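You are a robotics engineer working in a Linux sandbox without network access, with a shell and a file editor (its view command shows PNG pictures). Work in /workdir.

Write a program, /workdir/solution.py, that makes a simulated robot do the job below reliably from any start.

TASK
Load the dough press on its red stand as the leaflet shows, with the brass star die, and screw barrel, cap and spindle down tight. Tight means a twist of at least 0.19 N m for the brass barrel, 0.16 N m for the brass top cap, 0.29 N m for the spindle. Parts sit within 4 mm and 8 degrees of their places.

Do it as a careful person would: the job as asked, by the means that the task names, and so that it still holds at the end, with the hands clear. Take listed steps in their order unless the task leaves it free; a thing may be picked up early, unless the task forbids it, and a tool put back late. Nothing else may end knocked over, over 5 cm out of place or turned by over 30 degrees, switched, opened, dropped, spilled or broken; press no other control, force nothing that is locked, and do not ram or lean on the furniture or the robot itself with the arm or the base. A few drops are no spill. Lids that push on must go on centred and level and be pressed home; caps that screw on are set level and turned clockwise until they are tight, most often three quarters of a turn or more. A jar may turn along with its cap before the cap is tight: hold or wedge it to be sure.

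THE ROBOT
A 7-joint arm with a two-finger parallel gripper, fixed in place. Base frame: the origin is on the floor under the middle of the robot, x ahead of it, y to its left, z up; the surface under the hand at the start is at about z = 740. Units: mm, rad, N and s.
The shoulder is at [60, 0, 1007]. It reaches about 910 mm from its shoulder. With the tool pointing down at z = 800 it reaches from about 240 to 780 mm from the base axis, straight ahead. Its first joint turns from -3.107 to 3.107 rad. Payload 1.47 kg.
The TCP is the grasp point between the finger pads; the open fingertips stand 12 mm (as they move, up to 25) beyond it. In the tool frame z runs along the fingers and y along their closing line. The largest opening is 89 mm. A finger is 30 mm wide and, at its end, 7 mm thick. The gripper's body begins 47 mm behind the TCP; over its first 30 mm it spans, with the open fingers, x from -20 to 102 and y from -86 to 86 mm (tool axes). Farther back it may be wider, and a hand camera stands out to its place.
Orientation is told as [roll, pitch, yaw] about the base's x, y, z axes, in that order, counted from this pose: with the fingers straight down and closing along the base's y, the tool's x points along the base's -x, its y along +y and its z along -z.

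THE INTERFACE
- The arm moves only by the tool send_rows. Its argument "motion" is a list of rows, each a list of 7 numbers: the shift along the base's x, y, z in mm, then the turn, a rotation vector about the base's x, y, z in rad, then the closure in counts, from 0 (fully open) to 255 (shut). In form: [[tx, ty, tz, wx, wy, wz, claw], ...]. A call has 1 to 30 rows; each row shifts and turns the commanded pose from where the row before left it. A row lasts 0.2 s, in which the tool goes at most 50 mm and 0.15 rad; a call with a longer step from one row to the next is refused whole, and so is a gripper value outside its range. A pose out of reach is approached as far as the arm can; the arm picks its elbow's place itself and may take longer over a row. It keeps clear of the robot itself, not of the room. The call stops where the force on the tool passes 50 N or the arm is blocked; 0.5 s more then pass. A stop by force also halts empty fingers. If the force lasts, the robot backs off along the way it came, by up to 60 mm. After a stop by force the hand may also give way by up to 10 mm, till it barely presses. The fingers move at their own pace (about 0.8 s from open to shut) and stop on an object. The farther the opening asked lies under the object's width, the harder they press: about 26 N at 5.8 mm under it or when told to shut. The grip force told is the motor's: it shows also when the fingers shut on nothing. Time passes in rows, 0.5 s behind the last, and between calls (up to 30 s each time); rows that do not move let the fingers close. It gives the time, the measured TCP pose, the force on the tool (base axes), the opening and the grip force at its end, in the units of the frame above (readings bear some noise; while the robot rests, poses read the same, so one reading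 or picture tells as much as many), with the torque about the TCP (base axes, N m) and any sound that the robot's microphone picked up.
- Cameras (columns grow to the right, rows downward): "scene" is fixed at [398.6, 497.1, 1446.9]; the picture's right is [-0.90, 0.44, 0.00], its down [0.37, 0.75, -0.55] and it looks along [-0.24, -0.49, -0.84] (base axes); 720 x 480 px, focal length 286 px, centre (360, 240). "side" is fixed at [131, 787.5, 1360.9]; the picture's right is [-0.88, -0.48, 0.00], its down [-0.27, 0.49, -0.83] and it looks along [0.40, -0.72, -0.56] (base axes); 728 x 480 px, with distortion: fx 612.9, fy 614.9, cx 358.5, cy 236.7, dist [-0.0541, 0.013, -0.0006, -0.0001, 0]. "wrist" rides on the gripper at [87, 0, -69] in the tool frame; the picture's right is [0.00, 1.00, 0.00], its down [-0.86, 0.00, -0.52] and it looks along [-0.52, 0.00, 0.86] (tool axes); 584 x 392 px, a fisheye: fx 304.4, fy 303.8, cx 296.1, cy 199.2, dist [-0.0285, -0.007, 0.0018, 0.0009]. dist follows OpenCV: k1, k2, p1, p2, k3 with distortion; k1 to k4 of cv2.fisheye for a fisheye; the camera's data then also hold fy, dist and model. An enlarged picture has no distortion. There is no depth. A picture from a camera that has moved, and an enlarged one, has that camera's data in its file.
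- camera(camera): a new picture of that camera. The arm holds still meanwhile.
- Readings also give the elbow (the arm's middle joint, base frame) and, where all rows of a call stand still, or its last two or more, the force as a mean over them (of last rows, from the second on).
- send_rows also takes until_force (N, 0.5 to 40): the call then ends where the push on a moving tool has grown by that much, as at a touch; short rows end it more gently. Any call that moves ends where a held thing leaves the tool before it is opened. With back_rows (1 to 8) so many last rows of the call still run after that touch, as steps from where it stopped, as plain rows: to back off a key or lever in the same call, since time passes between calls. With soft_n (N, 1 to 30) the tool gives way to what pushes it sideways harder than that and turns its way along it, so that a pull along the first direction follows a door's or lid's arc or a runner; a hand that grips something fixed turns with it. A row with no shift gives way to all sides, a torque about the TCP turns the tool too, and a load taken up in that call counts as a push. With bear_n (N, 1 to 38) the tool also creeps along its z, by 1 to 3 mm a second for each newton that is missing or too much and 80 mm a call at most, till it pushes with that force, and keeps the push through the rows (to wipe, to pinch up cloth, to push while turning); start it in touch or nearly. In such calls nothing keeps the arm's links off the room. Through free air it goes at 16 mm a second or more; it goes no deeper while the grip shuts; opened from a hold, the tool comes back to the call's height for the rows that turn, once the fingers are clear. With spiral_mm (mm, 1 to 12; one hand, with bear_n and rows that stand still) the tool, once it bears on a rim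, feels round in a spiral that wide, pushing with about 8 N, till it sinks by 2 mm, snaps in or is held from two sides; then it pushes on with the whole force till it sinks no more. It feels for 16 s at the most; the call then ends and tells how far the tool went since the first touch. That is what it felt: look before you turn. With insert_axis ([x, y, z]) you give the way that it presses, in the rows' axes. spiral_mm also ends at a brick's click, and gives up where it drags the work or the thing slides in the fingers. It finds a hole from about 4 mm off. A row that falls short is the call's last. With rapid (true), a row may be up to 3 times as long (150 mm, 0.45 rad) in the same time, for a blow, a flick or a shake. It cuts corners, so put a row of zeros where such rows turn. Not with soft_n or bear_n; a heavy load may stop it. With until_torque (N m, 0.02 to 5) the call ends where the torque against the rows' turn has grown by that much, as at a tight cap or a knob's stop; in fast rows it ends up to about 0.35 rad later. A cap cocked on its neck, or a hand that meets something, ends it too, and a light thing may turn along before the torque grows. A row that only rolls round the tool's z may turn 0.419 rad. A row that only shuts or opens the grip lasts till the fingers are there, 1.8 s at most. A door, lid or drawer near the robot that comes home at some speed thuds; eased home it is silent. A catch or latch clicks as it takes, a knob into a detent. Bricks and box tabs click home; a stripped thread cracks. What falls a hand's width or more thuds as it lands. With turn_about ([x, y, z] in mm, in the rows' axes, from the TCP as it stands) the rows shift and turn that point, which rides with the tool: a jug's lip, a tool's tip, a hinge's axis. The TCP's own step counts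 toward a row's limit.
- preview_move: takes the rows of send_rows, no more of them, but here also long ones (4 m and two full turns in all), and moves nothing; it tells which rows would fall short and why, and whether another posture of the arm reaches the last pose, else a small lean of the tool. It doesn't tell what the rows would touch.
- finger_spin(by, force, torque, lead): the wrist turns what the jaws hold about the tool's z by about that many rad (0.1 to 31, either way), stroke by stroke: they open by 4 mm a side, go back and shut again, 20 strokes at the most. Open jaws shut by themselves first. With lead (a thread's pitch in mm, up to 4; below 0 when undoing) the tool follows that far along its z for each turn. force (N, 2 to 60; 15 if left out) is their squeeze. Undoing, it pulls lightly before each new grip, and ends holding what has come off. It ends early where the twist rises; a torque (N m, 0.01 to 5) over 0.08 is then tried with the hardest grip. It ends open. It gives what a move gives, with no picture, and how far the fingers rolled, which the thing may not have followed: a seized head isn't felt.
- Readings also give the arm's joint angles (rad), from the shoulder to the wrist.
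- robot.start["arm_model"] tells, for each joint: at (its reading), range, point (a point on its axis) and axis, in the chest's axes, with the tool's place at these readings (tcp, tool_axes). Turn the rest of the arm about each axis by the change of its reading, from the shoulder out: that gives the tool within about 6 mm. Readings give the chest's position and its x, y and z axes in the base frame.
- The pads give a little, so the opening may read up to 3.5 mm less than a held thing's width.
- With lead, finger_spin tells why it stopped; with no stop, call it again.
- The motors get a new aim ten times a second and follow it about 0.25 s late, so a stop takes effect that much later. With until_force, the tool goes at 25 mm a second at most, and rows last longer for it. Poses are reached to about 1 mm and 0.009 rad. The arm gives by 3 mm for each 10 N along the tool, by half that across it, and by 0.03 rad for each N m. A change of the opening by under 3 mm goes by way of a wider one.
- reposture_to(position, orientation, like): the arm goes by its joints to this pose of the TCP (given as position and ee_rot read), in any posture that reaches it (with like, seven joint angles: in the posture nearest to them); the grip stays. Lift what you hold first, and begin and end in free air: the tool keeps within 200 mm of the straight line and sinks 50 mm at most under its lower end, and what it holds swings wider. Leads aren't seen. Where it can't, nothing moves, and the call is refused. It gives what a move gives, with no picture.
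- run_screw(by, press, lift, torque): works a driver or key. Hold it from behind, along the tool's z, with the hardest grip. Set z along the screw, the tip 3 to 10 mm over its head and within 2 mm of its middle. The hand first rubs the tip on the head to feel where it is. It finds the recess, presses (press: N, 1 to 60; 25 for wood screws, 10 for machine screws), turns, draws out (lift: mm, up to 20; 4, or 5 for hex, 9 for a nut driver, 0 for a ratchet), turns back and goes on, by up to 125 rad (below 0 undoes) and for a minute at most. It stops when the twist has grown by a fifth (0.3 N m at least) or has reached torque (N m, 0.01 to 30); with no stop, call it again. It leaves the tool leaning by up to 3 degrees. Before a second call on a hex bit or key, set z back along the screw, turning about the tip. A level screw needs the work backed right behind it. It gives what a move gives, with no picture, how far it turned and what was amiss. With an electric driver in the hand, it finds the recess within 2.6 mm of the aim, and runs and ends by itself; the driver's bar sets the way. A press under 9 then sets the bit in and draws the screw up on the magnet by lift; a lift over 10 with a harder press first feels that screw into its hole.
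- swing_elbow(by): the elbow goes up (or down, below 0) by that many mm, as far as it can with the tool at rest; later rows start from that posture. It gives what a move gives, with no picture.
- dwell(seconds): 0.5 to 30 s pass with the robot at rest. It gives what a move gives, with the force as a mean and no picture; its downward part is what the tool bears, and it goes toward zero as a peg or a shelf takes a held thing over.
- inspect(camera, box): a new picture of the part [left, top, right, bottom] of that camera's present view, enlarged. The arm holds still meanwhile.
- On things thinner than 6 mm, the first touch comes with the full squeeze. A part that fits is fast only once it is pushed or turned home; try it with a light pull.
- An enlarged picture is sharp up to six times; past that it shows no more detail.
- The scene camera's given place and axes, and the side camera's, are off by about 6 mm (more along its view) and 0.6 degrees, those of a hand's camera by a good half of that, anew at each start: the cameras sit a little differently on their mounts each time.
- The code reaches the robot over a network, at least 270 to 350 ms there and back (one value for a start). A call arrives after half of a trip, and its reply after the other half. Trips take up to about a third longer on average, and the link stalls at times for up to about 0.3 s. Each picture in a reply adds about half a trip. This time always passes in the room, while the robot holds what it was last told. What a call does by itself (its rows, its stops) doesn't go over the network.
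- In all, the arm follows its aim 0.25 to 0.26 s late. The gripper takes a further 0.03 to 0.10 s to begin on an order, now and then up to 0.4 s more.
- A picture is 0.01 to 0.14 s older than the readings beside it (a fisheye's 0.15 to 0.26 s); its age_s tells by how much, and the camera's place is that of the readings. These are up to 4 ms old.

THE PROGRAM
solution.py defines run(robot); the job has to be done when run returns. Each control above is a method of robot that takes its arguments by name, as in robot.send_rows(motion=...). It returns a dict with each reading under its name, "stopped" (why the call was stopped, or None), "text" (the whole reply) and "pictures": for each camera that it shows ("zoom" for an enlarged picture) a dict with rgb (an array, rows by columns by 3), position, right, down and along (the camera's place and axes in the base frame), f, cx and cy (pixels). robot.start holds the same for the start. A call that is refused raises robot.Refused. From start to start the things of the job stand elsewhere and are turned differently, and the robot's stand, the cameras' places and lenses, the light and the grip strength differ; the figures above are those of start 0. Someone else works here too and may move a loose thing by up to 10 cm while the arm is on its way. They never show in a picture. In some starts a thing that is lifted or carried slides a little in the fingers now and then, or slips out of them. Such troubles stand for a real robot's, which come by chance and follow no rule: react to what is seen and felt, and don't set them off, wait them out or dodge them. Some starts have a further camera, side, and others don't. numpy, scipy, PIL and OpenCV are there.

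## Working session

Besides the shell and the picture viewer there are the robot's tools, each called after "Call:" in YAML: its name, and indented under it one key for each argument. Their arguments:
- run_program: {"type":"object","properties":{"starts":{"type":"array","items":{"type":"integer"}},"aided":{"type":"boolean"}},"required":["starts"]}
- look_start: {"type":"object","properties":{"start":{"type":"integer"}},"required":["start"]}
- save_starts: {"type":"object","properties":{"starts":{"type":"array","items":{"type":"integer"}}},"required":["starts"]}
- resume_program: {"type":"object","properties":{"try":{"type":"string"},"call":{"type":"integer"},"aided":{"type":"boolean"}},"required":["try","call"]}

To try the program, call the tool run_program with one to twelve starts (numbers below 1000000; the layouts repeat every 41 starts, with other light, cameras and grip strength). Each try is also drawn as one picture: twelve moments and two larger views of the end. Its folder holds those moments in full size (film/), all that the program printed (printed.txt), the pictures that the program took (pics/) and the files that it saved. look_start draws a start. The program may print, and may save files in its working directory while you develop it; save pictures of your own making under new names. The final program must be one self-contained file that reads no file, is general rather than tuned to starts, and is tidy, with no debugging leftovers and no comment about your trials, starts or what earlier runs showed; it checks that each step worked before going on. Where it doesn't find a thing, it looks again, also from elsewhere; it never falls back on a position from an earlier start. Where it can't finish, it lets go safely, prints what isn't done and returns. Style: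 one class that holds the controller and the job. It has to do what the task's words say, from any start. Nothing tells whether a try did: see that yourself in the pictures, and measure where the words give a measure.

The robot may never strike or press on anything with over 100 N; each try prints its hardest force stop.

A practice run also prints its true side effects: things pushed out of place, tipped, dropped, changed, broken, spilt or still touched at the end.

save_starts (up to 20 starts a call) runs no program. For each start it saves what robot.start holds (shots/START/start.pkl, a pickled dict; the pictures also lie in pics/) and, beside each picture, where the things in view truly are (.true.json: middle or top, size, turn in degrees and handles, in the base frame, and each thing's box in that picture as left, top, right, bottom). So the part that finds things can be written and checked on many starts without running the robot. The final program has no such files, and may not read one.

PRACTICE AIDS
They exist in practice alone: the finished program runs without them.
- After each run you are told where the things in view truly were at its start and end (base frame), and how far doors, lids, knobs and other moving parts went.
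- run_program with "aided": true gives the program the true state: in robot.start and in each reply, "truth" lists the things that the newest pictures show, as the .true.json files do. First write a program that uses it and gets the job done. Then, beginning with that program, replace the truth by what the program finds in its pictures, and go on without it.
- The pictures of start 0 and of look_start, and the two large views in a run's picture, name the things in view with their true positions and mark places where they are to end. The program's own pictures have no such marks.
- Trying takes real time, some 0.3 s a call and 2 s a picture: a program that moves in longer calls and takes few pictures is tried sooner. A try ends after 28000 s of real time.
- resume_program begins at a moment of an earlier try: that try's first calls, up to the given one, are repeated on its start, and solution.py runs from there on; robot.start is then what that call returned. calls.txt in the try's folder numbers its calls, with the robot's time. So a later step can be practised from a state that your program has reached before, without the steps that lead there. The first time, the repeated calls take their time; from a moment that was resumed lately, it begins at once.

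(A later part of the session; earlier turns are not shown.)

```bash
cd /workdir; cat src/e_hand.py src/f_plan.py
```

```text
# ---------------------------------------------------------------- the hand and the arm

FULL_OPENING = 88.7
CAMERA = Pose(np.array([87.0, 0.0, -69.0]), np.array([[0, 1, 0], [-0.8557, 0, -0.5175], [-0.5175, 0, 0.8557]]).T)
SHOULDER = np.array([60.0, 0.0, 1007.0])
UPPER_ARM, FOREARM = 297.7, 351.1


def fingertip(opening):
    """How far the fingertips stand beyond the TCP."""
    return float(np.sqrt(55 ** 2 - (opening / 2 - 9) ** 2)) - 29.6


def hand_boxes(opening):
    """One half of the hand as boxes in the tool's frame, the two of the finger first."""
    pad, tip, link = opening / 2, fingertip(opening), 60 + 0.3 * opening
    return np.array([
        [[-16, pad, tip - 8], [16, pad + 7, tip]],
        [[-16, pad, tip - 40], [16, pad + 14, tip - 8]],
        [[-16, pad, tip - 60], [16, pad + 20, tip - 38]],
        [[-16, pad, -80], [16, (pad + 20 + link) / 2, tip - 48]],
        [[-16, pad, -80], [16, link, tip - 58]],
        [[-22, 0, -70], [29, 52, -47]],
        [[-38, 0, -150], [38, 52, -66]],
        [[-57, 0, -122], [-30, 18, -78]],
        [[74, 0, -98], [111, 16, -61]],
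        [[30, 0, -128], [80, 10, -80]],
        [[-45, 0, -300], [45, 56, -150]]], float)


@cache
def hand_skin(opening):
    """Points all over the hand, closest together on the fingers."""
    points = []
    for k, (low, high) in enumerate(hand_boxes(opening)):
        counts = np.ceil((high - low) / (4 if k < 2 else 11)).astype(int)
        steps = np.indices(counts + 1).reshape(3, -1).T / counts
        points.append(low + (high - low) * steps[(steps % 1 == 0).any(1)])
    points = np.vstack(points)
    return np.vstack([points, points * [1, -1, 1]])


def in_boxes(boxes, local, margin=0.0):
    """Which points lie in one of the boxes or in its mirror image."""
    local = np.stack([local[..., 0], np.abs(local[..., 1]), local[..., 2]], -1)[..., None, :]
    return ((local > boxes[:, 0] - margin) & (local < boxes[:, 1] + margin)).all(-1).any(-1)


def azimuth(point):
    return float(np.arctan2(point[1] - SHOULDER[1], point[0] - SHOULDER[0]))


def wrist_of(tool):
    """With the elbow up: the wrist's place from the shoulder, the forearm's direction and that on to the tool's axis."""
    flange = tool.along(-247) - SHOULDER
    forearm = outward = unit(flange * [1, 1, 0])
    for _ in range(3):
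        across = unit(forearm - tool.axis * (forearm @ tool.axis))
        across = across if across @ outward > 0 else -across
        wrist = flange - 76 * across
        stretch = norm(wrist)
        dip = np.arccos(np.clip((stretch ** 2 + FOREARM ** 2 - UPPER_ARM ** 2) / (2 * stretch * FOREARM), -1, 1))
        forearm = turn(unit(np.cross(UP, wrist)) * (dip + 0.22)) @ unit(wrist)
    return wrist, forearm, across


def posture(tool):
    """With the elbow up: the arm's stretch, the wrist's bend and the last joint's angle."""
    wrist, forearm, across = wrist_of(tool)
    bend = np.arctan2(forearm @ across, forearm @ tool.axis)
    return norm(wrist), float(bend), float(np.arctan2(-across @ tool.R[:, 1], across @ tool.R[:, 0]))


def arm_underside(tool):
    """Points under the middle of the wrist and of the forearm."""
    wrist, forearm, _ = wrist_of(tool)
    return SHOULDER + wrist - np.outer(np.arange(0, 201, 40), forearm) - 65 * UP


def reachable(tool, spare=8.0):
    stretch, bend, roll = posture(tool)
    return 135 + spare < stretch < UPPER_ARM + FOREARM - spare and bend > 0.15 and -2.75 < roll < 2.55


def rolled_axes(point, roll, lean=0.0):
    """The tool's axes over this point, with the last joint near roll and the back leaning to the robot."""
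    bearing = azimuth(point)
    return tool_axes(bearing - np.pi - roll, UP * np.cos(lean) - heading(bearing) * np.sin(lean))


def sweep(start, goal, step, start_roll=None):
    """Poses from start to goal, on an arc round the shoulder and within the last joint's range."""
    ends = []
    for pose, joint in ((start, start_roll), (goal, None)):
        yaw, lean = yaw_and_lean(pose.R)
        bearing, joint = azimuth(pose.p), posture(pose)[2] if joint is None else joint
        roll = joint + wrap(bearing - np.pi - yaw - joint)
        ends.append(np.r_[norm((pose.p - SHOULDER)[:2]), bearing, pose.p[2], roll, turn(-UP * bearing) @ lean])
    change = ends[1] - ends[0]
    length = norm([change[0], change[1] * max(ends[0][0], ends[1][0]), change[2]])
    angle = abs(change[1] - change[3]) + norm(change[4:]) + abs(change[1]) * max(norm(end[4:]) for end in ends)
    poses = []
    for radius, bearing, height, roll, *lean in np.linspace(*ends, int(max(length / step, angle / 0.14)) + 2):
        axes = turn(turn(UP * bearing) @ lean) @ tool_axes(bearing - np.pi - roll)
        poses.append(Pose(SHOULDER * [1, 1, 0] + radius * heading(bearing) + UP * height, axes))
    return poses


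def viewing_pose(target, roll, distance, slant, floor, lean=0.0):
    """A tool pose with the target in the picture, slant off the tool's axis, and the hand above floor."""
    ray = np.array([-np.sin(slant), 0, np.cos(slant)])
    for lean in np.arange(lean, 1.0, 0.1):
        axes = rolled_axes(target, roll, lean)
        tool = Pose(target - axes @ (CAMERA.p + distance * ray), axes)
        rise = max(0.0, floor - tool.at(hand_skin(FULL_OPENING))[:, 2].min())
        tool = tool.shifted(axes @ ray * rise / (axes @ ray)[2])
        if reachable(tool, 20):
            return tool
    return None


# ---------------------------------------------------------------- planning

@dataclass(frozen=True)
class Step:
    """One picture of the leaflet. Heights are those of the part's foot over the stand's plate.

    grips are (height of the pads' middle on the part, reach of the fingertips past it, width there);
    by_faces is such a grip on the part's flat faces, for when it lies.
    The part is set on at seat, or let go up to fall above that. It ends at home, screwed with at least torque.
    """
    shape: Shape
    grips: tuple
    seat: float
    home: float
    fall: float = 0.0
    torque: float = 0.0
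    by_faces: tuple = ()


STEPS = (
    Step(DIE, ((8.6, 3.4, 47), (7.3, 2, 47)), seat=8, home=8),
    Step(BARREL, ((72, 16, 50), (50, 11, 50)), seat=11.2, home=1.5, torque=0.19),
    Step(DOUGH, ((34, 8, 38), (24, 8, 38)), seat=19.5, home=19.5, fall=62, by_faces=(24, 8, 48)),
    Step(PISTON, ((20, 6.5, 16), (7, 4.5, 41)), seat=67.5, home=67.5, fall=19, by_faces=(6, -9.5, 12)),
    Step(CAP, ((9, 6, 57.6), (14.5, 3.5, 57.6)), seat=92.5, home=83.5, torque=0.16),
    Step(SPINDLE, ((83, 10, 64), (83, 5, 64), (50, 4, 11.6)), seat=105.7, home=93.5, torque=0.29))
LEAN_LIMIT = 1.1
YAWS = np.radians(np.arange(0, 360, 15))
PITCH = 3.0
FIRM_TWIST = 0.41


class Terrain:
    """The height of what stands on the table, as a map made from points on the things."""
    CELL, HALF = 2.0, 320

    def __init__(self, centre, heights=None):
        self.centre = centre[:2]
        self.grown = {0: np.full((2 * self.HALF + 1,) * 2, TABLE, np.float32) if heights is None else heights}

    def adding(self, *clouds):
        heights = self.grown[0].copy()
        for points in clouds:
            np.maximum.at(heights, self.cells(points), points[:, 2])
        return Terrain(self.centre, cv2.morphologyEx(heights, cv2.MORPH_CLOSE, np.ones((3, 3), np.uint8)))

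    def cells(self, points):
        index = np.clip((points[..., :2] - self.centre) / self.CELL + self.HALF + 0.5, 0, 2 * self.HALF).astype(int)
        return index[..., 0], index[..., 1]

    def height(self, points, margin=0):
        """The greatest height within margin of each point."""
        if margin not in self.grown:
            self.grown[margin] = grow(self.grown[0], int(margin / self.CELL))
        return self.grown[margin][self.cells(points)]

    def gap(self, points, margin=0):
        """How far the points could sink together."""
        return float((points[:, 2] - self.height(points, margin)).min())

    def hides(self, points, eye):
        sight = points[:, None] + unit(eye - points)[:, None] * np.arange(5.0, 150.0, 3.0)[:, None]
        return (sight[..., 2] < self.height(sight) - 2).any(1)


def slab(half_x, half_y, height):
    grid = ground_grid([0, 0], max(half_x, half_y), 2).reshape(-1, 3)
    return grid[(np.abs(grid[:, 0]) <= half_x) & (np.abs(grid[:, 1]) <= half_y)] + UP * height


STAND_SKIN = np.vstack([slab(*PLATE, 0), slab(54, 60, -54), NECK.skin])


def leaflet_slope(foot):
    """The space that is left to the leaflets, which lean back behind the work, in the stand's frame."""
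    x, y = np.mgrid[0:300:3.0, -700:700:3.0].reshape(2, -1)
    return np.c_[foot + x, y, np.minimum(1.43 * x, 265) + TABLE - PLATE_TOP]


def ground_under(shape, pose):
    """What the part rests on: a level patch or, if it stands askew, the slope up to the edge that tips it."""
    points = ground_grid(pose.at(shape.middle), shape.reach + 25, 2).reshape(-1, 3)
    points[:, 2] = lowest = pose.at(shape.skin)[:, 2].min()
    if pose.tilt < 0.7:
        points[:, 2] += np.clip((pose.p - points) @ pose.axis / pose.axis[2], 0, 14)
    return points[points[:, 2] >= lowest] - UP


@dataclass(eq=False)
class Hold:
    """A way to hold a part: its pose in the tool's frame, where it is pinched, its width there and a cost."""
    shape: Shape
    held: Pose
    height: float
    width: float
    cost: float = 0.0

    @property
    def pitch(self):
        return angle_between(self.held.axis, -UP)

    @property
    def standoff(self):
        """How far the tool must draw back for its fingertips to be well clear of the part."""
        return fingertip(self.width) - self.held.at(self.shape.skin)[:, 2].min() + 14


@cache
def holds_of(step):
    """All ways to hold the part: down its axis, pitched about the pads' closing line, and by its faces."""
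    shape, holds = step.shape, []

    def add(axes, offset, height, depth, width, cost):
        held = Pose(UP * height - axes @ [offset, 0, fingertip(width) - depth], axes).inverse()
        if not in_boxes(hand_boxes(width + 1), held.at(shape.skin)).any():
            holds.append(Hold(shape, held, height, width, cost + 0.003 * offset ** 2))

    for rank, grip in enumerate(step.grips):
        add(TOOL_DOWN, 0, *grip, 0.6 * rank)
        for pitch, side, offset in product(np.radians([10, 20, *range(30, 181, 15)]), (1, -1), (0, 8, -8, 13, -13)):
            add(turn([0, side * pitch, 0]) @ TOOL_DOWN, offset, *grip, 0.6 * rank)
    if step.by_faces:
        for side in (1, -1):
            add(turn([0, np.pi / 2, 0]) @ tool_axes(side * np.pi / 2), 0, *step.by_faces, 1.3)
    return holds


def lean_of(tool):
    return float(np.arccos(np.clip(-tool.axis[2], -1, 1)))


def crowding(terrain, points):
    """How near the points come to the things beside them: 0 for plenty of room, infinite for a touch."""
    for margin, cost in ((2, np.inf), (4, 2.5), (8, 1.0), (16, 0.3)):
        if terrain.gap(points, margin) < 0.4:
            return cost
    return 0.0


def arm_gap(terrain, tool):
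    return terrain.gap(arm_underside(tool), 56)


def plan_grasp(step, pose, tilt, terrain, risk, leads_on):
    """The best grasp (hold, tool, opening) that the arm reaches, that touches nothing else and leads on, or None.

    tilt is that at which the part is to be let go.
    The queue holds each grasp first at the least that it can cost, and once checked at its full cost.
    """
    queue, order = [], count()
    for yaw in np.linspace(0, 2 * np.pi, 36 if len(step.shape.bodies) == 1 else 2, endpoint=False):
        part = pose @ Pose(np.zeros(3), turn(UP * yaw))
        for hold in holds_of(step):
            tool = part @ hold.held.inverse()
            if lean_of(tool) < LEAN_LIMIT:
                heappush(queue, (hold.cost + lean_of(tool) + 3 * abs(hold.pitch - tilt), next(order), hold, tool, None))
    while queue:
        cost, _, hold, tool, opening = heappop(queue)
        back = tool.shifted(-tool.axis * hold.standoff)
        if opening:
            return hold, tool, opening
        if leads_on(hold) and reachable(tool) and reachable(back) and arm_gap(terrain, tool) > 0:
            for opening, narrow in ((max(hold.width + 14, 36), 0.0), (hold.width + 7, 0.5)):
                swept = np.vstack([tool.at(hand_skin(opening)), tool.at(hand_skin(hold.width)), back.at(hand_skin(opening))])
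                more = narrow + crowding(terrain, swept) + 0.1 * abs(posture(tool)[2]) + risk(tool, opening)
                if np.isfinite(more):
                    heappush(queue, (cost + more, next(order), hold, tool, opening))
    return None


def free_turn(tool, about, most):
    """How far the arm can turn the tool clockwise round the upright line through about."""
    for angle in np.arange(0.0, most, 0.3):
        if not reachable(tool.turned(-UP * (angle + 0.3), about)):
            return angle
    return most


def plan_release(hold, places, terrain, fall, roll):
    """The best tool pose for letting the part go in one of these poses or up to fall above it, or None."""
    options = []
    for rank, place in places:
        tool = place @ hold.held.inverse()
        if lean_of(tool) > LEAN_LIMIT:
            continue
        hand = np.vstack([tool.at(hand_skin(hold.width)), tool.at(hand_skin(hold.width + 8))])
        rise = max(0.0, (1.5 if fall else 0.2) - terrain.gap(hand))
        tool = tool.shifted(UP * rise)
        if rise <= fall + 2.5 and reachable(tool) and reachable(tool.shifted(UP * 50)) and arm_gap(terrain, tool) > 0:
            crowded = terrain.gap(hand[hand[:, 2] > hand[:, 2].min() + 35] + UP * rise, 16) < 0
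            options.append((rank + crowded + 0.3 * abs(posture(tool)[2] - roll), tool))
    return min(options, key=lambda option: option[0], default=(0, None))[1]
```

```bash
cd /workdir; cat src/c_view.py src/d_find.py
```

```text
# ---------------------------------------------------------------- pictures

MOUNT_SPREAD = np.array([4.0, 4.0, 4.0, 0.007, 0.007, 0.007])


class Lens:
    """A camera's place and optics. mount is the hand camera's measured offset, kept up to date."""

    def __init__(self, picture, mount=None):
        self.given = Pose(np.array(picture["position"], float),
                          np.array([picture[key] for key in ("right", "down", "along")], float).T)
        self.mount = np.zeros(6) if mount is None else mount
        self.focal = np.array([picture["f"], picture.get("fy", picture["f"])], float)
        self.centre = np.array([picture["cx"], picture["cy"]], float)
        self.model, self.dist = picture.get("model"), picture.get("dist")
        self.size = np.array(picture["rgb"].shape[1::-1])

    @property
    def pose(self):
        return self.given @ Pose(self.mount[:3], turn(self.mount[3:]))

    def pixel(self, local):
        x, y, z = np.moveaxis(local, -1, 0)
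        k = self.dist
        if self.model == "fisheye":
            off = np.hypot(x, y) + 1e-9
            t = np.arctan2(off, z)
            scale = t * (1 + k[0] * t ** 2 + k[1] * t ** 4 + k[2] * t ** 6 + k[3] * t ** 8) / off
            scale = np.where(t < 1.3, scale, 1e3 / off)
        else:
            scale = 1 / np.maximum(z, 1e-3)
            if self.model:
                r2 = np.minimum((x * x + y * y) * scale ** 2, 2.0)
                scale = scale * (1 + k[0] * r2 + k[1] * r2 ** 2)
        return self.centre + self.focal * np.stack([x * scale, y * scale], -1)

    def project(self, points):
        return self.pixel(self.pose.local(points))

    def shows(self, pixels, margin=2):
        return np.all((pixels >= margin) & (pixels <= self.size - 1 - margin), axis=-1)

    def scale(self, point):
        """Pixels to the mm at this point."""
        probe = point + unit(np.cross(point - self.given.p, self.given.R[:, 1]))
        return norm(self.project(probe) - self.project(point))


def sample(image, pixels):
    """The image at these pixels, which come as rows by columns by 2."""
    pixels = np.clip(pixels, -9, 9999).astype(np.float32)
    return cv2.remap(image, pixels[..., 0], pixels[..., 1], cv2.INTER_LINEAR, borderMode=cv2.BORDER_REPLICATE)


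def ramp(values, start, end):
    return np.clip((values - start) / (end - start), 0, 1).astype(np.float32)


def grow(image, cells):
    return cv2.dilate(image, cv2.getStructuringElement(cv2.MORPH_ELLIPSE, (2 * cells + 1,) * 2))


def hue_of(tone):
    """How far red exceeds green, and green exceeds blue."""
    return np.stack([tone[..., 2] / 1.5, tone[..., 1] - tone[..., 2] / 3], -1)


class View(Lens):
    """A picture as a tone of lightness, yellowness and redness, so that a change of colour outweighs a shadow."""
    BINS = 8

    def __init__(self, picture, mount=None, blur=1.2):
        super().__init__(picture, mount)
        self.rgb = picture["rgb"]  #DEV
        smooth = cv2.GaussianBlur(picture["rgb"].astype(np.float32), (0, 0), blur)
        red, green, blue = cv2.split(np.log(smooth + 20))
        self.tone = np.dstack([(red + green + blue) / 3, (red + green) / 2 - blue, 1.5 * (red - green)])

    def edge_maps(self, low, high, step):
        """For each direction, how surely an edge runs that way nearby, in every step-th pixel from low to high."""
        cols, rows = (np.clip(np.arange(a, b), 0, size - 1) for a, b, size in zip(low, high, self.size))
        tone = self.tone[np.ix_(rows, cols)]
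        if step > 1:
            tone = cv2.GaussianBlur(tone, (0, 0), 0.4 * step)[::step, ::step]
        gx, gy = (cv2.Sobel(tone, cv2.CV_32F, *order) / 8 for order in ((1, 0), (0, 1)))
        xx, xy, yy = (gx * gx).sum(2), (gx * gy).sum(2), (gy * gy).sum(2)
        strength = np.sqrt(np.hypot(xx - yy, 2 * xy))
        direction = np.arctan2(2 * xy, xx - yy) / 2
        here, across = np.dstack(np.indices(strength.shape)[::-1]), np.dstack([np.cos(direction), np.sin(direction)])
        crest = (strength >= sample(strength, here + across)) & (strength >= sample(strength, here - across))
        sure = ramp(strength, 0.01, 0.05) * crest
        maps = []
        for k in range(self.BINS):
            own = sure * ramp(np.abs(wrap(2 * direction - 2 * np.pi * k / self.BINS)), 1.12, 0.42)
            maps.append(np.max([own, 0.92 * grow(own, 1), 0.68 * grow(own, 2)], axis=0))
        return maps

    def outline(self, shape, pose, spacing, hidden=None):
        """The shape's edge points in this view: in its own frame, in pixels, and their normals."""
        points, tangents = shape.outline(pose, self.pose.p, spacing)
        keep = self.shows(self.project(pose.at(points)))
        if hidden:
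            keep &= ~hidden(pose.at(points), self.pose.p)
        points, tangents = points[keep], tangents[keep]
        pixels = self.project(pose.at(points))
        run = unit(self.project(pose.at(points + 0.2 * tangents)) - pixels)
        return points, pixels, np.c_[run[:, 1], -run[:, 0]]

    def nearest_edges(self, pixels, normals, reach):
        """How far along each normal the likeliest edge lies, and how sure that edge is."""
        steps = np.arange(-np.ceil(reach) - 1, np.ceil(reach) + 1.1, 0.5)
        line = pixels[:, None] + normals[:, None] * steps[:, None]
        beside = 1.5 * normals[:, None, ::-1] * [1, -1]
        before, on, after = (sample(self.tone, line + side * beside) for side in (-1, 0, 1))
        slope = np.linalg.norm(np.gradient(before + on + after, axis=1), axis=2) * 2 / 3
        drift = np.linalg.norm(after - before, axis=2) / 3
        inner = slope[:, 1:-1]
        crest = (inner >= slope[:, :-2]) & (inner > slope[:, 2:]) & (inner > 1.8 * drift[:, 1:-1])
        merit = crest * inner / (inner + 0.04) * np.exp(-(steps[1:-1] / reach) ** 2)
        rows, best = np.arange(len(pixels)), merit.argmax(1) + 1
        left, top, right = (slope[rows, best + k] for k in (-1, 0, 1))
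        offset = steps[best] + 0.25 * np.clip((right - left) / np.maximum(2 * top - left - right, 1e-9), -1, 1)
        sure = np.clip((top - 0.006) / 0.014, 0, 1) * crest[rows, best - 1]
        return offset, sure


@dataclass
class Fit:
    """A measured pose, with the share of its outline that the pictures bear out, and that outline's length."""
    pose: Pose
    support: float = 0.0
    length: float = 0.0

    @property
    def merit(self):
        return (self.support - 0.25) * np.sqrt(self.length)


def fit_outline(shape, pose, views, reaches=(3, 2, 1.2, 0.8, 0.5), level=False, hidden=None, ties=(), mount=None):
    """Moves the pose till the shape's outline lies on the edges in all views.

    With level, the shape's axis stays as it is. Ties (height on the axis, place, direction, play) keep a
    point of the shape near a place in one direction. With mount, the hand camera's offset is fitted too.
    """
    spread = np.r_[[30.0] * 3, [1e-5 if level else 0.5] * 2, 0.5, MOUNT_SPREAD]
    unknowns = 6 if mount is None else 12
    for reach in reaches:
        rows, misses, weights, limits, agreed, lengths = [], [], [], [], [], []
        centre = pose.at(shape.middle)
        for view in views:
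            scale = view.scale(centre)
            points, pixels, normals = view.outline(shape, pose, 1.5, hidden)
            if len(points) < 8:
                return Fit(pose)
            offset, sure = view.nearest_edges(pixels, normals, max(reach * scale, 2.0))
            camera, world = view.pose, pose.at(points)
            local = camera.local(world)
            pull = np.stack([((view.pixel(local + d) - pixels) * normals).sum(1) for d in np.eye(3) * 0.05], 1) * 20
            push = pull @ camera.R.T
            rows.append(np.c_[push, np.cross(world - centre, push), -pull, -np.cross(local, pull)][:, :unknowns])
            misses.append(offset)
            weights.append(sure)
            limits.append(np.full(len(offset), max(0.4 * reach * scale, 0.7)))
            agreed.append(np.mean(sure * (np.abs(offset) < max(0.5 * scale, 1.4))))
            lengths.append(1.5 * len(points))
        for height, place, direction, play in ties:
            rows.append(np.r_[direction, np.cross(pose.along(height) - centre, direction)][None] / play)
            misses.append([(place - pose.along(height)) @ direction / play])
            weights.append([25.0])
            limits.append([4.0])
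        jacobian, miss, weight, limit = np.vstack(rows), *map(np.concatenate, (misses, weights, limits))
        prior = np.zeros(unknowns) if mount is None else np.r_[np.zeros(6), -mount]
        stiffness = np.diag(25 / spread[:unknowns] ** 2)
        change = np.zeros(unknowns)
        for _ in range(4):
            trust = weight / (1 + ((miss - jacobian @ change) / limit) ** 2)
            weighted = jacobian.T * trust
            change = np.linalg.solve(weighted @ jacobian + stiffness, weighted @ miss + stiffness @ prior)
        rotation = turn(change[3:6])
        pose = Pose(centre + change[:3] + rotation @ (pose.p - centre), rotation @ pose.R)
        if mount is not None:
            mount += change[6:]
    return Fit(pose, float(np.mean(sorted(agreed)[len(views) // 3:])), float(np.mean(lengths)))


def search_outline(shape, guesses, views, span, rises=(0,), keep=3, hidden=None, others=()):
    """Slides each guessed pose sideways by up to span and up by rises; gives the best matching poses.

    The edges of the others, given as (shape, pose), don't count.
    """
    shifts = np.vstack([ground_grid([0, 0], span, 1) + UP * rise for rise in rises])
    centre = np.mean([guess.at(shape.middle) for guess in guesses], axis=0)
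    scores = np.zeros((len(guesses), *shifts.shape[:2]), np.float32)
    for view in views:
        scale = view.scale(centre)
        step = max(1, int(round(0.8 * scale)))
        slides = (view.project(centre + shifts) - view.project(centre)) / step
        half = int(np.abs(slides).max()) + 1
        outlines = [view.outline(shape, guess, 3.5, hidden)[1:] for guess in guesses]
        shown = np.vstack([pixels for pixels, _ in outlines]).astype(int)
        if not len(shown):
            continue
        low = shown.min(0) - (half + 4) * step
        maps = view.edge_maps(low, shown.max(0) + (half + 5) * step, step)
        for other in others:
            for pixel in (view.outline(*other, 1.0)[1] - low) / step:
                for layer in maps:
                    cv2.circle(layer, np.round(pixel).astype(int), 2, 0, -1)
        for score, (pixels, normals) in zip(scores, outlines):
            bins = np.round(np.arctan2(normals[:, 1], normals[:, 0]) * view.BINS / np.pi).astype(int) % view.BINS
            votes = np.zeros((2 * half + 1,) * 2, np.float32)
            for (col, row), k in zip(np.round((pixels - low) / step).astype(int), bins):
                votes += maps[k][row - half:row + half + 1, col - half:col + half + 1]
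            score += (sample(votes, slides + half) - 0.2 * len(bins)) / np.sqrt(len(bins) + 1)
    scores = scores.reshape(len(guesses), -1)
    return [guesses[k].shifted(shifts.reshape(-1, 3)[scores[k].argmax()]) for k in np.argsort(-scores.max(1))[:keep]]


# ---------------------------------------------------------------- finding things in wide pictures

PLATE_TOP = TABLE + 62
PLATE = np.array([36.0, 60.0])
SLIGHT_TILT = 0.05


def on_plane(view, image, grid, height, outside=0.0):
    """The image laid out on the level plane at this height."""
    pixels = view.project(grid + UP * height)
    flat = sample(image, pixels)
    flat[~view.shows(pixels)] = outside
    return flat


def peaks(score, grid, apart, least):
    """The places where the score has a summit, the highest first, as (score, place)."""
    size = 2 * int(apart / (grid[1, 0, 0] - grid[0, 0, 0])) + 1
    rows, cols = np.nonzero((score >= ndimage.maximum_filter(score, size)) & (score > least))
    found = []
    for k in np.argsort(-score[rows, cols]):
        place = grid[rows[k], cols[k]]
        if all(norm(place - other) > apart for _, other in found):
            found.append((float(score[rows[k], cols[k]]), place))
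    return found


def redness(view):
    red, yellow = cv2.split(hue_of(view.tone))
    return ramp(red - 0.8 * np.maximum(yellow, 0), 0.15, 0.35)


def wood_hue(views):
    return np.median(np.vstack([hue_of(view.tone[::8, ::8]).reshape(-1, 2) for view in views]), axis=0)


def colour_map(view, colour, wood):
    """How far each pixel has this colour. Hues count from the table's, which takes out the colour cast."""
    red, yellow = cv2.split(hue_of(view.tone) - wood)
    light = view.tone[..., 0] - np.median(view.tone[::8, ::8, 0])
    if colour == "gold":
        return ramp(yellow - 0.5 * red, 0.15, 0.3) * ramp(yellow, 0.1, 0.25)
    if colour == "yellow":
        return ramp(yellow - 1.5 * red, 0.45, 0.6) * ramp(yellow, 0.42, 0.55)
    if colour == "white":
        return ramp(np.hypot(red + 0.18, (yellow + 0.24) * 0.7), 0.14, 0.08) * ramp(light, -0.8, -0.5)
    return ramp(0.8 * red - yellow, 0.06, 0.11) * ramp(np.abs(red - 0.04), 0.19, 0.12) * ramp(light, -0.05, -0.25)


def neck_scores(view, grid):
    """For each place, how much it looks like a ring on a red plate."""
    cell = grid[1, 0, 0] - grid[0, 0, 0]
    off = np.linalg.norm(ground_grid([0, 0], cell * (40 // cell), cell), axis=2)

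    def mean(image, where):
        return cv2.filter2D(image, -1, (where / where.sum()).astype(np.float32))

    red = redness(view)
    plate, top = on_plane(view, red, grid, PLATE_TOP), on_plane(view, red, grid, PLATE_TOP + NECK.height, 1.0)
    return mean(plate, np.abs(off - 35) < 4) * (1 - mean(top, np.abs(off - 22.3) < 2.6)) * (0.6 + 0.4 * mean(top, off < 14))


def plate_scores(view, place, yaws):
    """For each yaw, how well the red patch round this place matches the stand's top plate."""
    local = ground_grid([0, 0], 78, 2)
    red = on_plane(view, redness(view), local + place * [1, 1, 0], PLATE_TOP)
    scores = []
    for yaw in yaws:
        beyond = (np.abs(local @ turn(UP * yaw))[..., :2] - PLATE).max(2)
        inside = (beyond < -2) & (np.linalg.norm(local, axis=2) > 31)
        scores.append(red[inside].mean() - 0.6 * red[(beyond > 3) & (beyond < 14)].mean())
    return np.array(scores)


def stand_candidates(views):
    """Where the stand may be, the likeliest first, as (score, place of the neck's foot)."""
    grid = ground_grid([200, 0], 780, 3)
    found = []
    for view in views:
        for score, place in peaks(neck_scores(view, grid), grid, 50, 0.15)[:6]:
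            found.append((score * plate_scores(view, place, np.arange(24) * np.pi / 24).max(), place + UP * PLATE_TOP))
    merged = []
    for _, place in sorted(found, key=lambda entry: -entry[0]):
        if all(norm(place - other) > 40 for _, other in merged):
            merged.append((sum(score for score, other in found if norm(place - other) < 40), place))
    return sorted(merged, key=lambda entry: -entry[0])


def locate_neck(place, views, mount):
    """Fits the neck's place and the hand camera's offset together, from each view's own sighting."""
    sightings = []
    for view in views:
        guesses = [upright(place + unit(place - view.pose.p) * farther) for farther in range(-18, 19, 3)]
        fits = [fit_outline(NECK, guess, [view], (1.5, 1, 0.6, 0.5), level=True)
                for guess in search_outline(NECK, guesses, [view], 18, keep=4)]
        fit = max(fits, key=lambda fit: fit.support)
        sightings.append((view.pose.local(fit.pose.along(NECK.height)), fit.support ** 4))

    def misses(values):
        mount[:] = values[3:]
        seen = []
        for view, (sighted, weight) in zip(views, sightings):
            top = view.pose.local(values[:3] + UP * NECK.height)
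            seen += [*(weight * np.cross(unit(top), sighted) / 0.2), weight * (norm(top) - norm(sighted)) / 3]
        return np.r_[seen, (values[2] - PLATE_TOP) / 3, mount / MOUNT_SPREAD]

    values = least_squares(misses, np.r_[place, mount], x_scale=np.r_[1, 1, 1, MOUNT_SPREAD], loss="soft_l1").x
    mount[:] = values[3:]
    return fit_outline(NECK, upright(values[:3]), views, (1, 0.6, 0.5, 0.5), level=True, mount=mount)


def views_of(shape, centre, views):
    """The views that show most of a part at this place."""
    return [view for view in views if view.shows(view.project(centre), 0.3 * shape.reach * view.scale(centre))]


def identify(shape, place, views, floor, hidden=None, known=()):
    """The pose near place that best explains the views, among the known ones and the ways the part may rest."""
    guesses = shape.resting_poses(place, floor, shape.stable + shape.askew)
    ranked = search_outline(shape, guesses, views, 18, range(-1, 13, 2), None, hidden)
    guesses = [*known, *ranked[:5]]
    if known:
        guesses += [next(guess for guess in ranked if abs(guess.tilt - tilt) < 0.01) for tilt in shape.stable]
    return max((fit_outline(shape, guess, views, hidden=hidden) for guess in guesses), key=lambda fit: fit.merit)


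def identify_anyhow(shape, place, views, hidden, others, wood, to_beat):
    """The best pose near place at any tilt and height, for a part that has fallen onto or against the others."""
    poses, fits = shape.resting_poses(place, TABLE, np.linspace(0, np.pi, 13)), [to_beat]
    for rise in (-16, 0, 16):
        guesses = [pose.shifted(place + UP * rise - pose.at(shape.mark)) for pose in poses]
        fits += [fit_outline(shape, guess, views, hidden=hidden)
                 for guess in search_outline(shape, guesses, views, 24, range(-8, 9, 2), 6, hidden, others)]
    return max(fits, key=lambda fit: fit.merit * colour_share(shape, fit.pose, views, wood, hidden) ** 2)


def fit_held(shape, thought, height, tool, view, hidden):
    """The part's pose in the fingers. It may have slid between the pads, and pitched about their closing line.

    One picture tells its distance poorly, so a slide across the fingers is believed only where it clearly shows.
    """
    pinch, (sideways, closing, _) = thought.along(height), tool.R.T
    between = [(h, thought.along(h), closing, 0.7) for h in (0, shape.height)]

    def best(pitches, slides, ties, keep):
        guesses = [thought.turned(closing * pitch, pinch).shifted(sideways * slide - UP * sunk)
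                   for pitch, slide, sunk in product(pitches, slides, (0, 5, 10, 15))]
        guesses = [thought] + search_outline(shape, guesses, [view], 4, range(-3, 4), keep, hidden)
        fits = [fit_outline(shape, guess, [view], (2, 1.2, 0.8, 0.5), hidden=hidden, ties=ties) for guess in guesses]
        return max(fits, key=lambda fit: fit.support - 0.005 * norm(fit.pose.along(height) - pinch)
                   - 0.3 * angle_between(fit.pose.axis, thought.axis))

    ties = between + [(height, pinch, sideways, 1.0)]
    fit = best(np.linspace(-0.6, 0.6, 25), [0], ties, 6)
    log(f'held tied {fit.support:.2f} {np.degrees(angle_between(fit.pose.axis, thought.axis)):.1f}', end=' ')  #DEV
    if fit.support < (0.7 if norm(fit.pose.along(height) - pinch) < 2 else 0.88):
        slid = best(np.linspace(-0.6, 0.6, 17), range(-15, 16, 5), between, 10)
        log(f'slid {slid.support:.2f} {np.degrees(angle_between(slid.pose.axis, thought.axis)):.1f} {(slid.pose.along(height) - pinch) @ sideways:.1f}', end=' ')  #DEV
        if slid.support > fit.support + (0.06 if abs((slid.pose.along(height) - pinch) @ sideways) > 2 else 0.15):
            return slid
    if angle_between(fit.pose.axis, thought.axis) < SLIGHT_TILT:
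        guess = fit.pose.turned(swing(fit.pose.axis, thought.axis), fit.pose.along(height))
        level = fit_outline(shape, guess, [view], (1.2, 0.8, 0.5), level=True, hidden=hidden, ties=ties[2:])
        log(f'level {level.support:.2f}', end=' ')  #DEV
        if level.support > fit.support - 0.04:
            return level
    return fit


def colour_share(shape, pose, views, wood, hidden=None):
    """How much of the part that can be seen has its colour, in the view with the least glare."""
    shares = [0.0]
    for view in views:
        points = pose.at(shape.mark + 0.85 * (shape.coloured - shape.mark))
        points = points[~hidden(points, view.pose.p)] if hidden else points
        if len(points):
            shares.append(float(sample(colour_map(view, shape.colour, wood), view.project(points)[None]).mean()))
    return max(shares)


def colour_spots(shape, views, wood, grid, floor, known):
    """Places with the part's colour, the best first, leaving out what the known things explain."""
    maps = [colour_map(view, shape.colour, wood) for view in views]
    for view, image in zip(views, maps):
        for points in known:
            pixels = view.project(points)
            if view.shows(pixels).any():
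                cv2.fillConvexPoly(image, cv2.convexHull(pixels.astype(np.int32)), 0)
    spread = 0.45 * np.linalg.norm(shape.coloured - shape.mark, axis=1).max() / (grid[1, 0, 0] - grid[0, 0, 0])
    spots = []
    for height in {5 * round(pose.at(shape.mark)[2] / 5 + 1) for pose in shape.resting_poses(UP, floor, shape.stable)}:
        layers = np.array([on_plane(view, image, grid, height, np.nan) for view, image in zip(views, maps)])
        seen, layers = np.isfinite(layers).sum(0), np.nan_to_num(layers)
        agreed = (layers.max(0) * layers.sum(0) / np.maximum(seen, 1) * (seen > 1)).astype(np.float32)
        score = cv2.GaussianBlur(agreed, (0, 0), spread) - 0.9 * cv2.GaussianBlur(agreed, (0, 0), 2.2 * spread)
        spots += [(value, place + UP * height) for value, place in peaks(score, grid, 20, 0.03)]
    places = []
    for _, place in sorted(spots, key=lambda spot: -spot[0]):
        if all(norm((place - other)[:2]) > 18 for other in places):
            places.append(place)
    return places


def best_sighting(shape, views, wood, spots):
    """The pose that suits the part best in outline and colour, from the spots (place, floor), or None."""
    best, best_merit = None, 0.0
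    for place, floor in spots:
        near = views_of(shape, place, views)
        if len(near) > 1:
            fit = identify(shape, place, near, floor)
            share = colour_share(shape, fit.pose, near, wood)
            if fit.support > 0.45 and share > 0.4 and fit.merit * share > best_merit:
                best, best_merit = fit.pose, fit.merit * share
                if fit.support * share > 0.7:
                    break
    return best


def table_maps(views, grid, wood):
    """For each place on the table: how strong an edge most views show there, and whether they show bare wood."""
    strips = []
    for strip in np.array_split(grid, 16):
        flats = np.array([on_plane(view, view.tone, strip, TABLE + 5, np.nan) for view in views])
        edges = np.sqrt(sum((slope ** 2).sum(3) for slope in np.gradient(flats, axis=(1, 2))))
        layers = np.stack([edges, np.linalg.norm(hue_of(flats) - wood, axis=3)], -1)
        strips.append(np.ma.median(np.ma.masked_invalid(layers), axis=0).filled(9.0))
    edge, tint = cv2.split(np.vstack(strips))
    rough = ramp(edge / (grid[1, 0, 0] - grid[0, 0, 0]), 0.03, 0.06)
    return rough, (cv2.blur(rough, (5, 5)) < 0.15) & (cv2.blur(tint, (5, 5)) < 0.17)
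```

```bash
cd /workdir; cat x_ramp.py x_ramp2.py x_push.py; ls runs/03[3-8]; cat lg.sh
```

```text
class X(DoughPressJob):
    def yaws(self):
        t=self.robot.inspect(camera='wrist',box=[150,100,450,380]).get('truth',[])
        return {x['name'].split()[-1]:(x['centre'] if 'die' in x['name'] else x['centre'][2],x.get('yaw')) for x in t if x['centre'][2]>810 and 'leaflet' not in x['name']}
    def fine(self, name, most=0.6):
        log('FINE', name, self.yaws())
        out=[]; hi=0
        while self.roll<2.7:
            self.send([np.r_[0,0,-0.05*3/6.283,0,0,-0.05]]+[np.zeros(6)]*3)
            T=self.state['wrist_torque'][2]; out.append(f'{T:.2f}')
            hi+= T>most
            if len(out)%8==0 or hi>=2:
                log(' ', f'{self.roll:.2f}', ' '.join(out[-8:]), self.state['opening'], self.yaws())
            if hi>=2: break
        return hi>=2
    def spin(self, step, width):
        self.state = self.robot.finger_spin(by=16.3, force=20, lead=PITCH)
        self.claw = 255 * (1 - self.state["opening"] / FULL_OPENING)
        self.roll_by(-1.6 - self.roll); self.grip(0)
        self.fine(step.shape.name, .42)
        self.grip(width+10)
        return True
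    def wind(self, step, width):
        log('WIND', self.yaws())
        for k in range(16):
            self.grip(0)
            first=self.roll
            stop = self.twist(max(2.1 - first, 0.1), rate=0.1, until_torque=0.09) if k<6 else True
            log('stroke',k,first,self.roll,stop,self.yaws())
            tight = stop and self.fine('spindle', .55)
            self.grip(width + 10)
            if tight: return True
            self.send([np.r_[-UP * PITCH * (self.roll - first) / (2 * np.pi), 0, 0, 0]])
            self.roll_by(-np.pi)
    def run(self):
        self.raise_elbow(); self.persist(self.find_stand, 2); self.persist(self.survey, 3)
        for k in ((1,4,5) if self.stand.p[1]<100 else (0,1,4,5)):
            self.load(STEPS[k])
        self.stand_clear()
def run(robot):
    np.set_printoptions(suppress=True, precision=2, linewidth=200)
    X(robot).run()


class X(DoughPressJob):
    def yaws(self):
        t=self.robot.inspect(camera='wrist',box=[150,100,450,380]).get('truth',[])
        return {x['name'].split()[-1]:(x['centre'] if 'die' in x['name'] or 'dough' in x['name'] else x['centre'][2],x.get('yaw')) for x in t if x['centre'][2]>810 and 'leaflet' not in x['name']}
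    def fine(self, name, most=0.6):
        log('FINE', name, self.yaws())
        out=[]; hi=0
        while self.roll<2.7:
            self.send([np.r_[0,0,-0.05*3/6.283,0,0,-0.05]]+[np.zeros(6)]*3)
            T=self.state['wrist_torque'][2]; out.append(f'{T:.2f}')
            hi+= T>most
            if len(out)%8==0 or hi>=2:
                log(' ', f'{self.roll:.2f}', ' '.join(out[-8:]), self.state['opening'], self.yaws())
            if hi>=2: break
        return hi>=2
    def spin(self, step, width):
        self.state = self.robot.finger_spin(by=16.3, force=20, lead=PITCH)
        self.claw = 255 * (1 - self.state["opening"] / FULL_OPENING)
        self.roll_by(-1.6 - self.roll); self.grip(0)
        self.fine(step.shape.name, .42)
        out=[]
        for k in range(8):
            self.send([np.r_[0,0,0.05*3/6.283,0,0,0.05]]+[np.zeros(6)]*3); out.append(self.state['wrist_torque'][2])
        log('  back',out,self.yaws())
        self.grip(width+10)
        return True
    def wind(self, step, width):
        log('WIND', self.yaws())
        for k in range(16):
            self.grip(0)
            first=self.roll
            stop = self.twist(max(2.1 - first, 0.1), rate=0.1, until_torque=0.09) if k<6 else True
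            log('stroke',k,first,self.roll,stop,self.yaws())
            tight = stop and self.fine('spindle', .55)
            self.grip(width + 10)
            if tight: return True
            self.send([np.r_[-UP * PITCH * (self.roll - first) / (2 * np.pi), 0, 0, 0]])
            self.roll_by(-np.pi)
    def seat_for(self, step, hold):
        tool=super().seat_for(step, hold)
        return tool.shifted(np.array([0,1.3,0])) if tool and step.shape is DIE and self.stand.p[1]<100 else tool
    def run(self):
        self.raise_elbow(); self.persist(self.find_stand, 2); self.persist(self.survey, 3)
        y=self.stand.p[1]
        if y>300: self.load(STEPS[1])
        elif y<100: self.load(STEPS[0]); self.load(STEPS[1])
        else:
            self.load(STEPS[0]); self.load(replace(STEPS[1], torque=0, home=11.2))
            pose=self.loaded[BARREL]
            self.load(replace(STEPS[2], fall=72))
            del self.loaded[BARREL]; del self.loaded[DOUGH]; self.loose[BARREL]=pose; self.map_terrain(BARREL)
            self.tighten(STEPS[1], pose)
        self.stand_clear()
def run(robot):
    np.set_printoptions(suppress=True, precision=2, linewidth=200)
    X(robot).run()
import numpy as np
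def run(robot):
    S={'s':robot.start}
    def send(rows,**o):
        S['s']=robot.send_rows(motion=[[*map(float,r),255.] for r in rows],**o); return S['s']
    def truth():
        t=robot.inspect(camera='wrist',box=[150,100,450,380]).get('truth',[])
        return {x['name'].split()[-1]:(x['centre'][2],x.get('yaw')) for x in t if x['name'] in('brass barrel','spindle') and x['centre'][2]>820}
    def roll(): return S['s']['joint angles'][6]
    def tw(a,n=1): return send([[0,0,-a/n*3/6.283,0,0,-a/n]]*n+[[0]*6]*3)
    def wiggle(tag):
        tw(-.2,4); b=S['s']['wrist_torque'][2]
        T=[tw(.04)['wrist_torque'][2] for k in range(5)]
        print(tag,f'{roll():.2f}','back',b,'fwd',T,'F',S['s']['mean force'],truth())
    if S['s']['opening']<55: tw(.82-roll(),20)
    else: tw(.3,6)
    wiggle('plain')
    for tag,d in (('down',[0,0,-3]),('down2',[0,0,-6]),('up',[0,0,3]),('x',[1.5,0,0]),('-x',[-1.5,0,0]),('y',[0,1.5,0]),('-y',[0,-1.5,0])):
        d=np.array(d,float)
        send([[*d/3,0,0,0]]*3+[[0]*6]*2); wiggle(tag); send([[*-d/3,0,0,0]]*3+[[0]*6]*2)
#!/bin/bash
# condensed log of a run: ./lg.sh NNN [start]
for d in /workdir/runs/$1_start${2:-*}; do echo "=== $d"; python - $d/log.txt <<'P'
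import sys,re
t=open(sys.argv[1]).read()
t=re.sub(r' steady \[[^]]*\]',lambda m:' S%.2f'%(sum(eval(m.group(0)[8:]))/5),t)
t=t.replace('; the commanded pose is now the measured one','').replace('brass ','').replace('star ','').replace('white ','').replace('top ','').replace(' roll ',' ')
seen={}
inj=False
for l in t.splitlines():
    if l.startswith('  ') and ':' in l:
        v=re.findall(r'(-?\d\.\d\d):(-?\d\.\d\d)|S(\d\.\d\d)',l); print('  wind',v[0][0],' '.join(b[2:] or 'S'+c for a,b,c in v)); l=re.sub(r'^[^a-zT]*(S\d\.\d\d[^a-zT]*)*','',l)
    if l.startswith(('TRUTH','PROBE')): continue
    if l.startswith('TRUTH'): 
        print('  yaws',{k:v[2] for k,v in eval(l[6:]).items()}); continue
    if l.startswith('INJECT'): inj=True
    if l.startswith('STOP') and 'left the tool' in l and inj: continue
    if l.startswith('MISHAP') and 'slipped' in l and inj: inj=False; continue
    if l.startswith('examine'):
        s=float(re.search(r'sup (\S+)',l).group(1)); e=re.findall(r'\[([^]]*)\]',l)[-1].split()
        try:
            if s>0.7 and max(abs(float(x)) for x in e[:3])<1.6 and float(e[3].split('/')[1])<20: continue
        except: pass
        l=re.sub(r'\[[^]]*\] ','',l,count=1)
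    if l.startswith('pregrasp'):
        e=re.findall(r'\[([^]]*)\]',l)[-1].split()
        try:
            if max(abs(float(x)) for x in e[:3])<1.6 and float(l.split()[-1])>.7: continue
        except: pass
    if l.startswith('gripped') or l.startswith('elbow') or l.startswith('neck') and float(l.split(']')[1].split()[0])>.93: continue
    if l.startswith('grasp'):
        w=l.split()
        if float(w[2])<1.4 and float(w[4])<.5 and w[8]=='None': continue
    if l.startswith('held'):
        e=re.findall(r'\[([^]]*)\]',l); 
        try:
            if max(abs(float(x)) for x in e[-1].split()[:3])<1.6 and max(abs(float(x)) for x in e[0].split())<2 and float(l.split()[2])>.6: continue
        except: pass
    if l.startswith('set on') and abs(float(l.split()[3]))<1.9: continue
    if l.startswith('on press') and re.search(r'col 0\.[0-4]',l) and re.search(r'sup 0\.[0-6]',l): continue
    if l.startswith('examine') and re.search(r'col 0\.[0-3]',l): continue
    if l.startswith('on press') and float(re.search(r'sup (\S+)',l).group(1))>.8 and float(re.search(r'tilt (\S+)',l).group(1))<3: continue
    if l.startswith('spin') and 'torque asked' in l:
        if 17.5<float(l.split()[1])<20.5: continue
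    if l.startswith('thread 4.5 rise 0.'): continue
    if l.startswith('spiral'): l=l.split('stopped')[0]
    if l.startswith('LOADED') and 'spindle' not in l: continue
    key=re.sub(r'[-\d. \[\]]+','',l); seen[key]=seen.get(key,0)+1
    if seen[key]>3 and not l.startswith(('held','grasp','set')): continue
    print(re.sub(r' +',' ',l)[:170])
P
donels: cannot access 'runs/03[3-8]': No such file or directory
```

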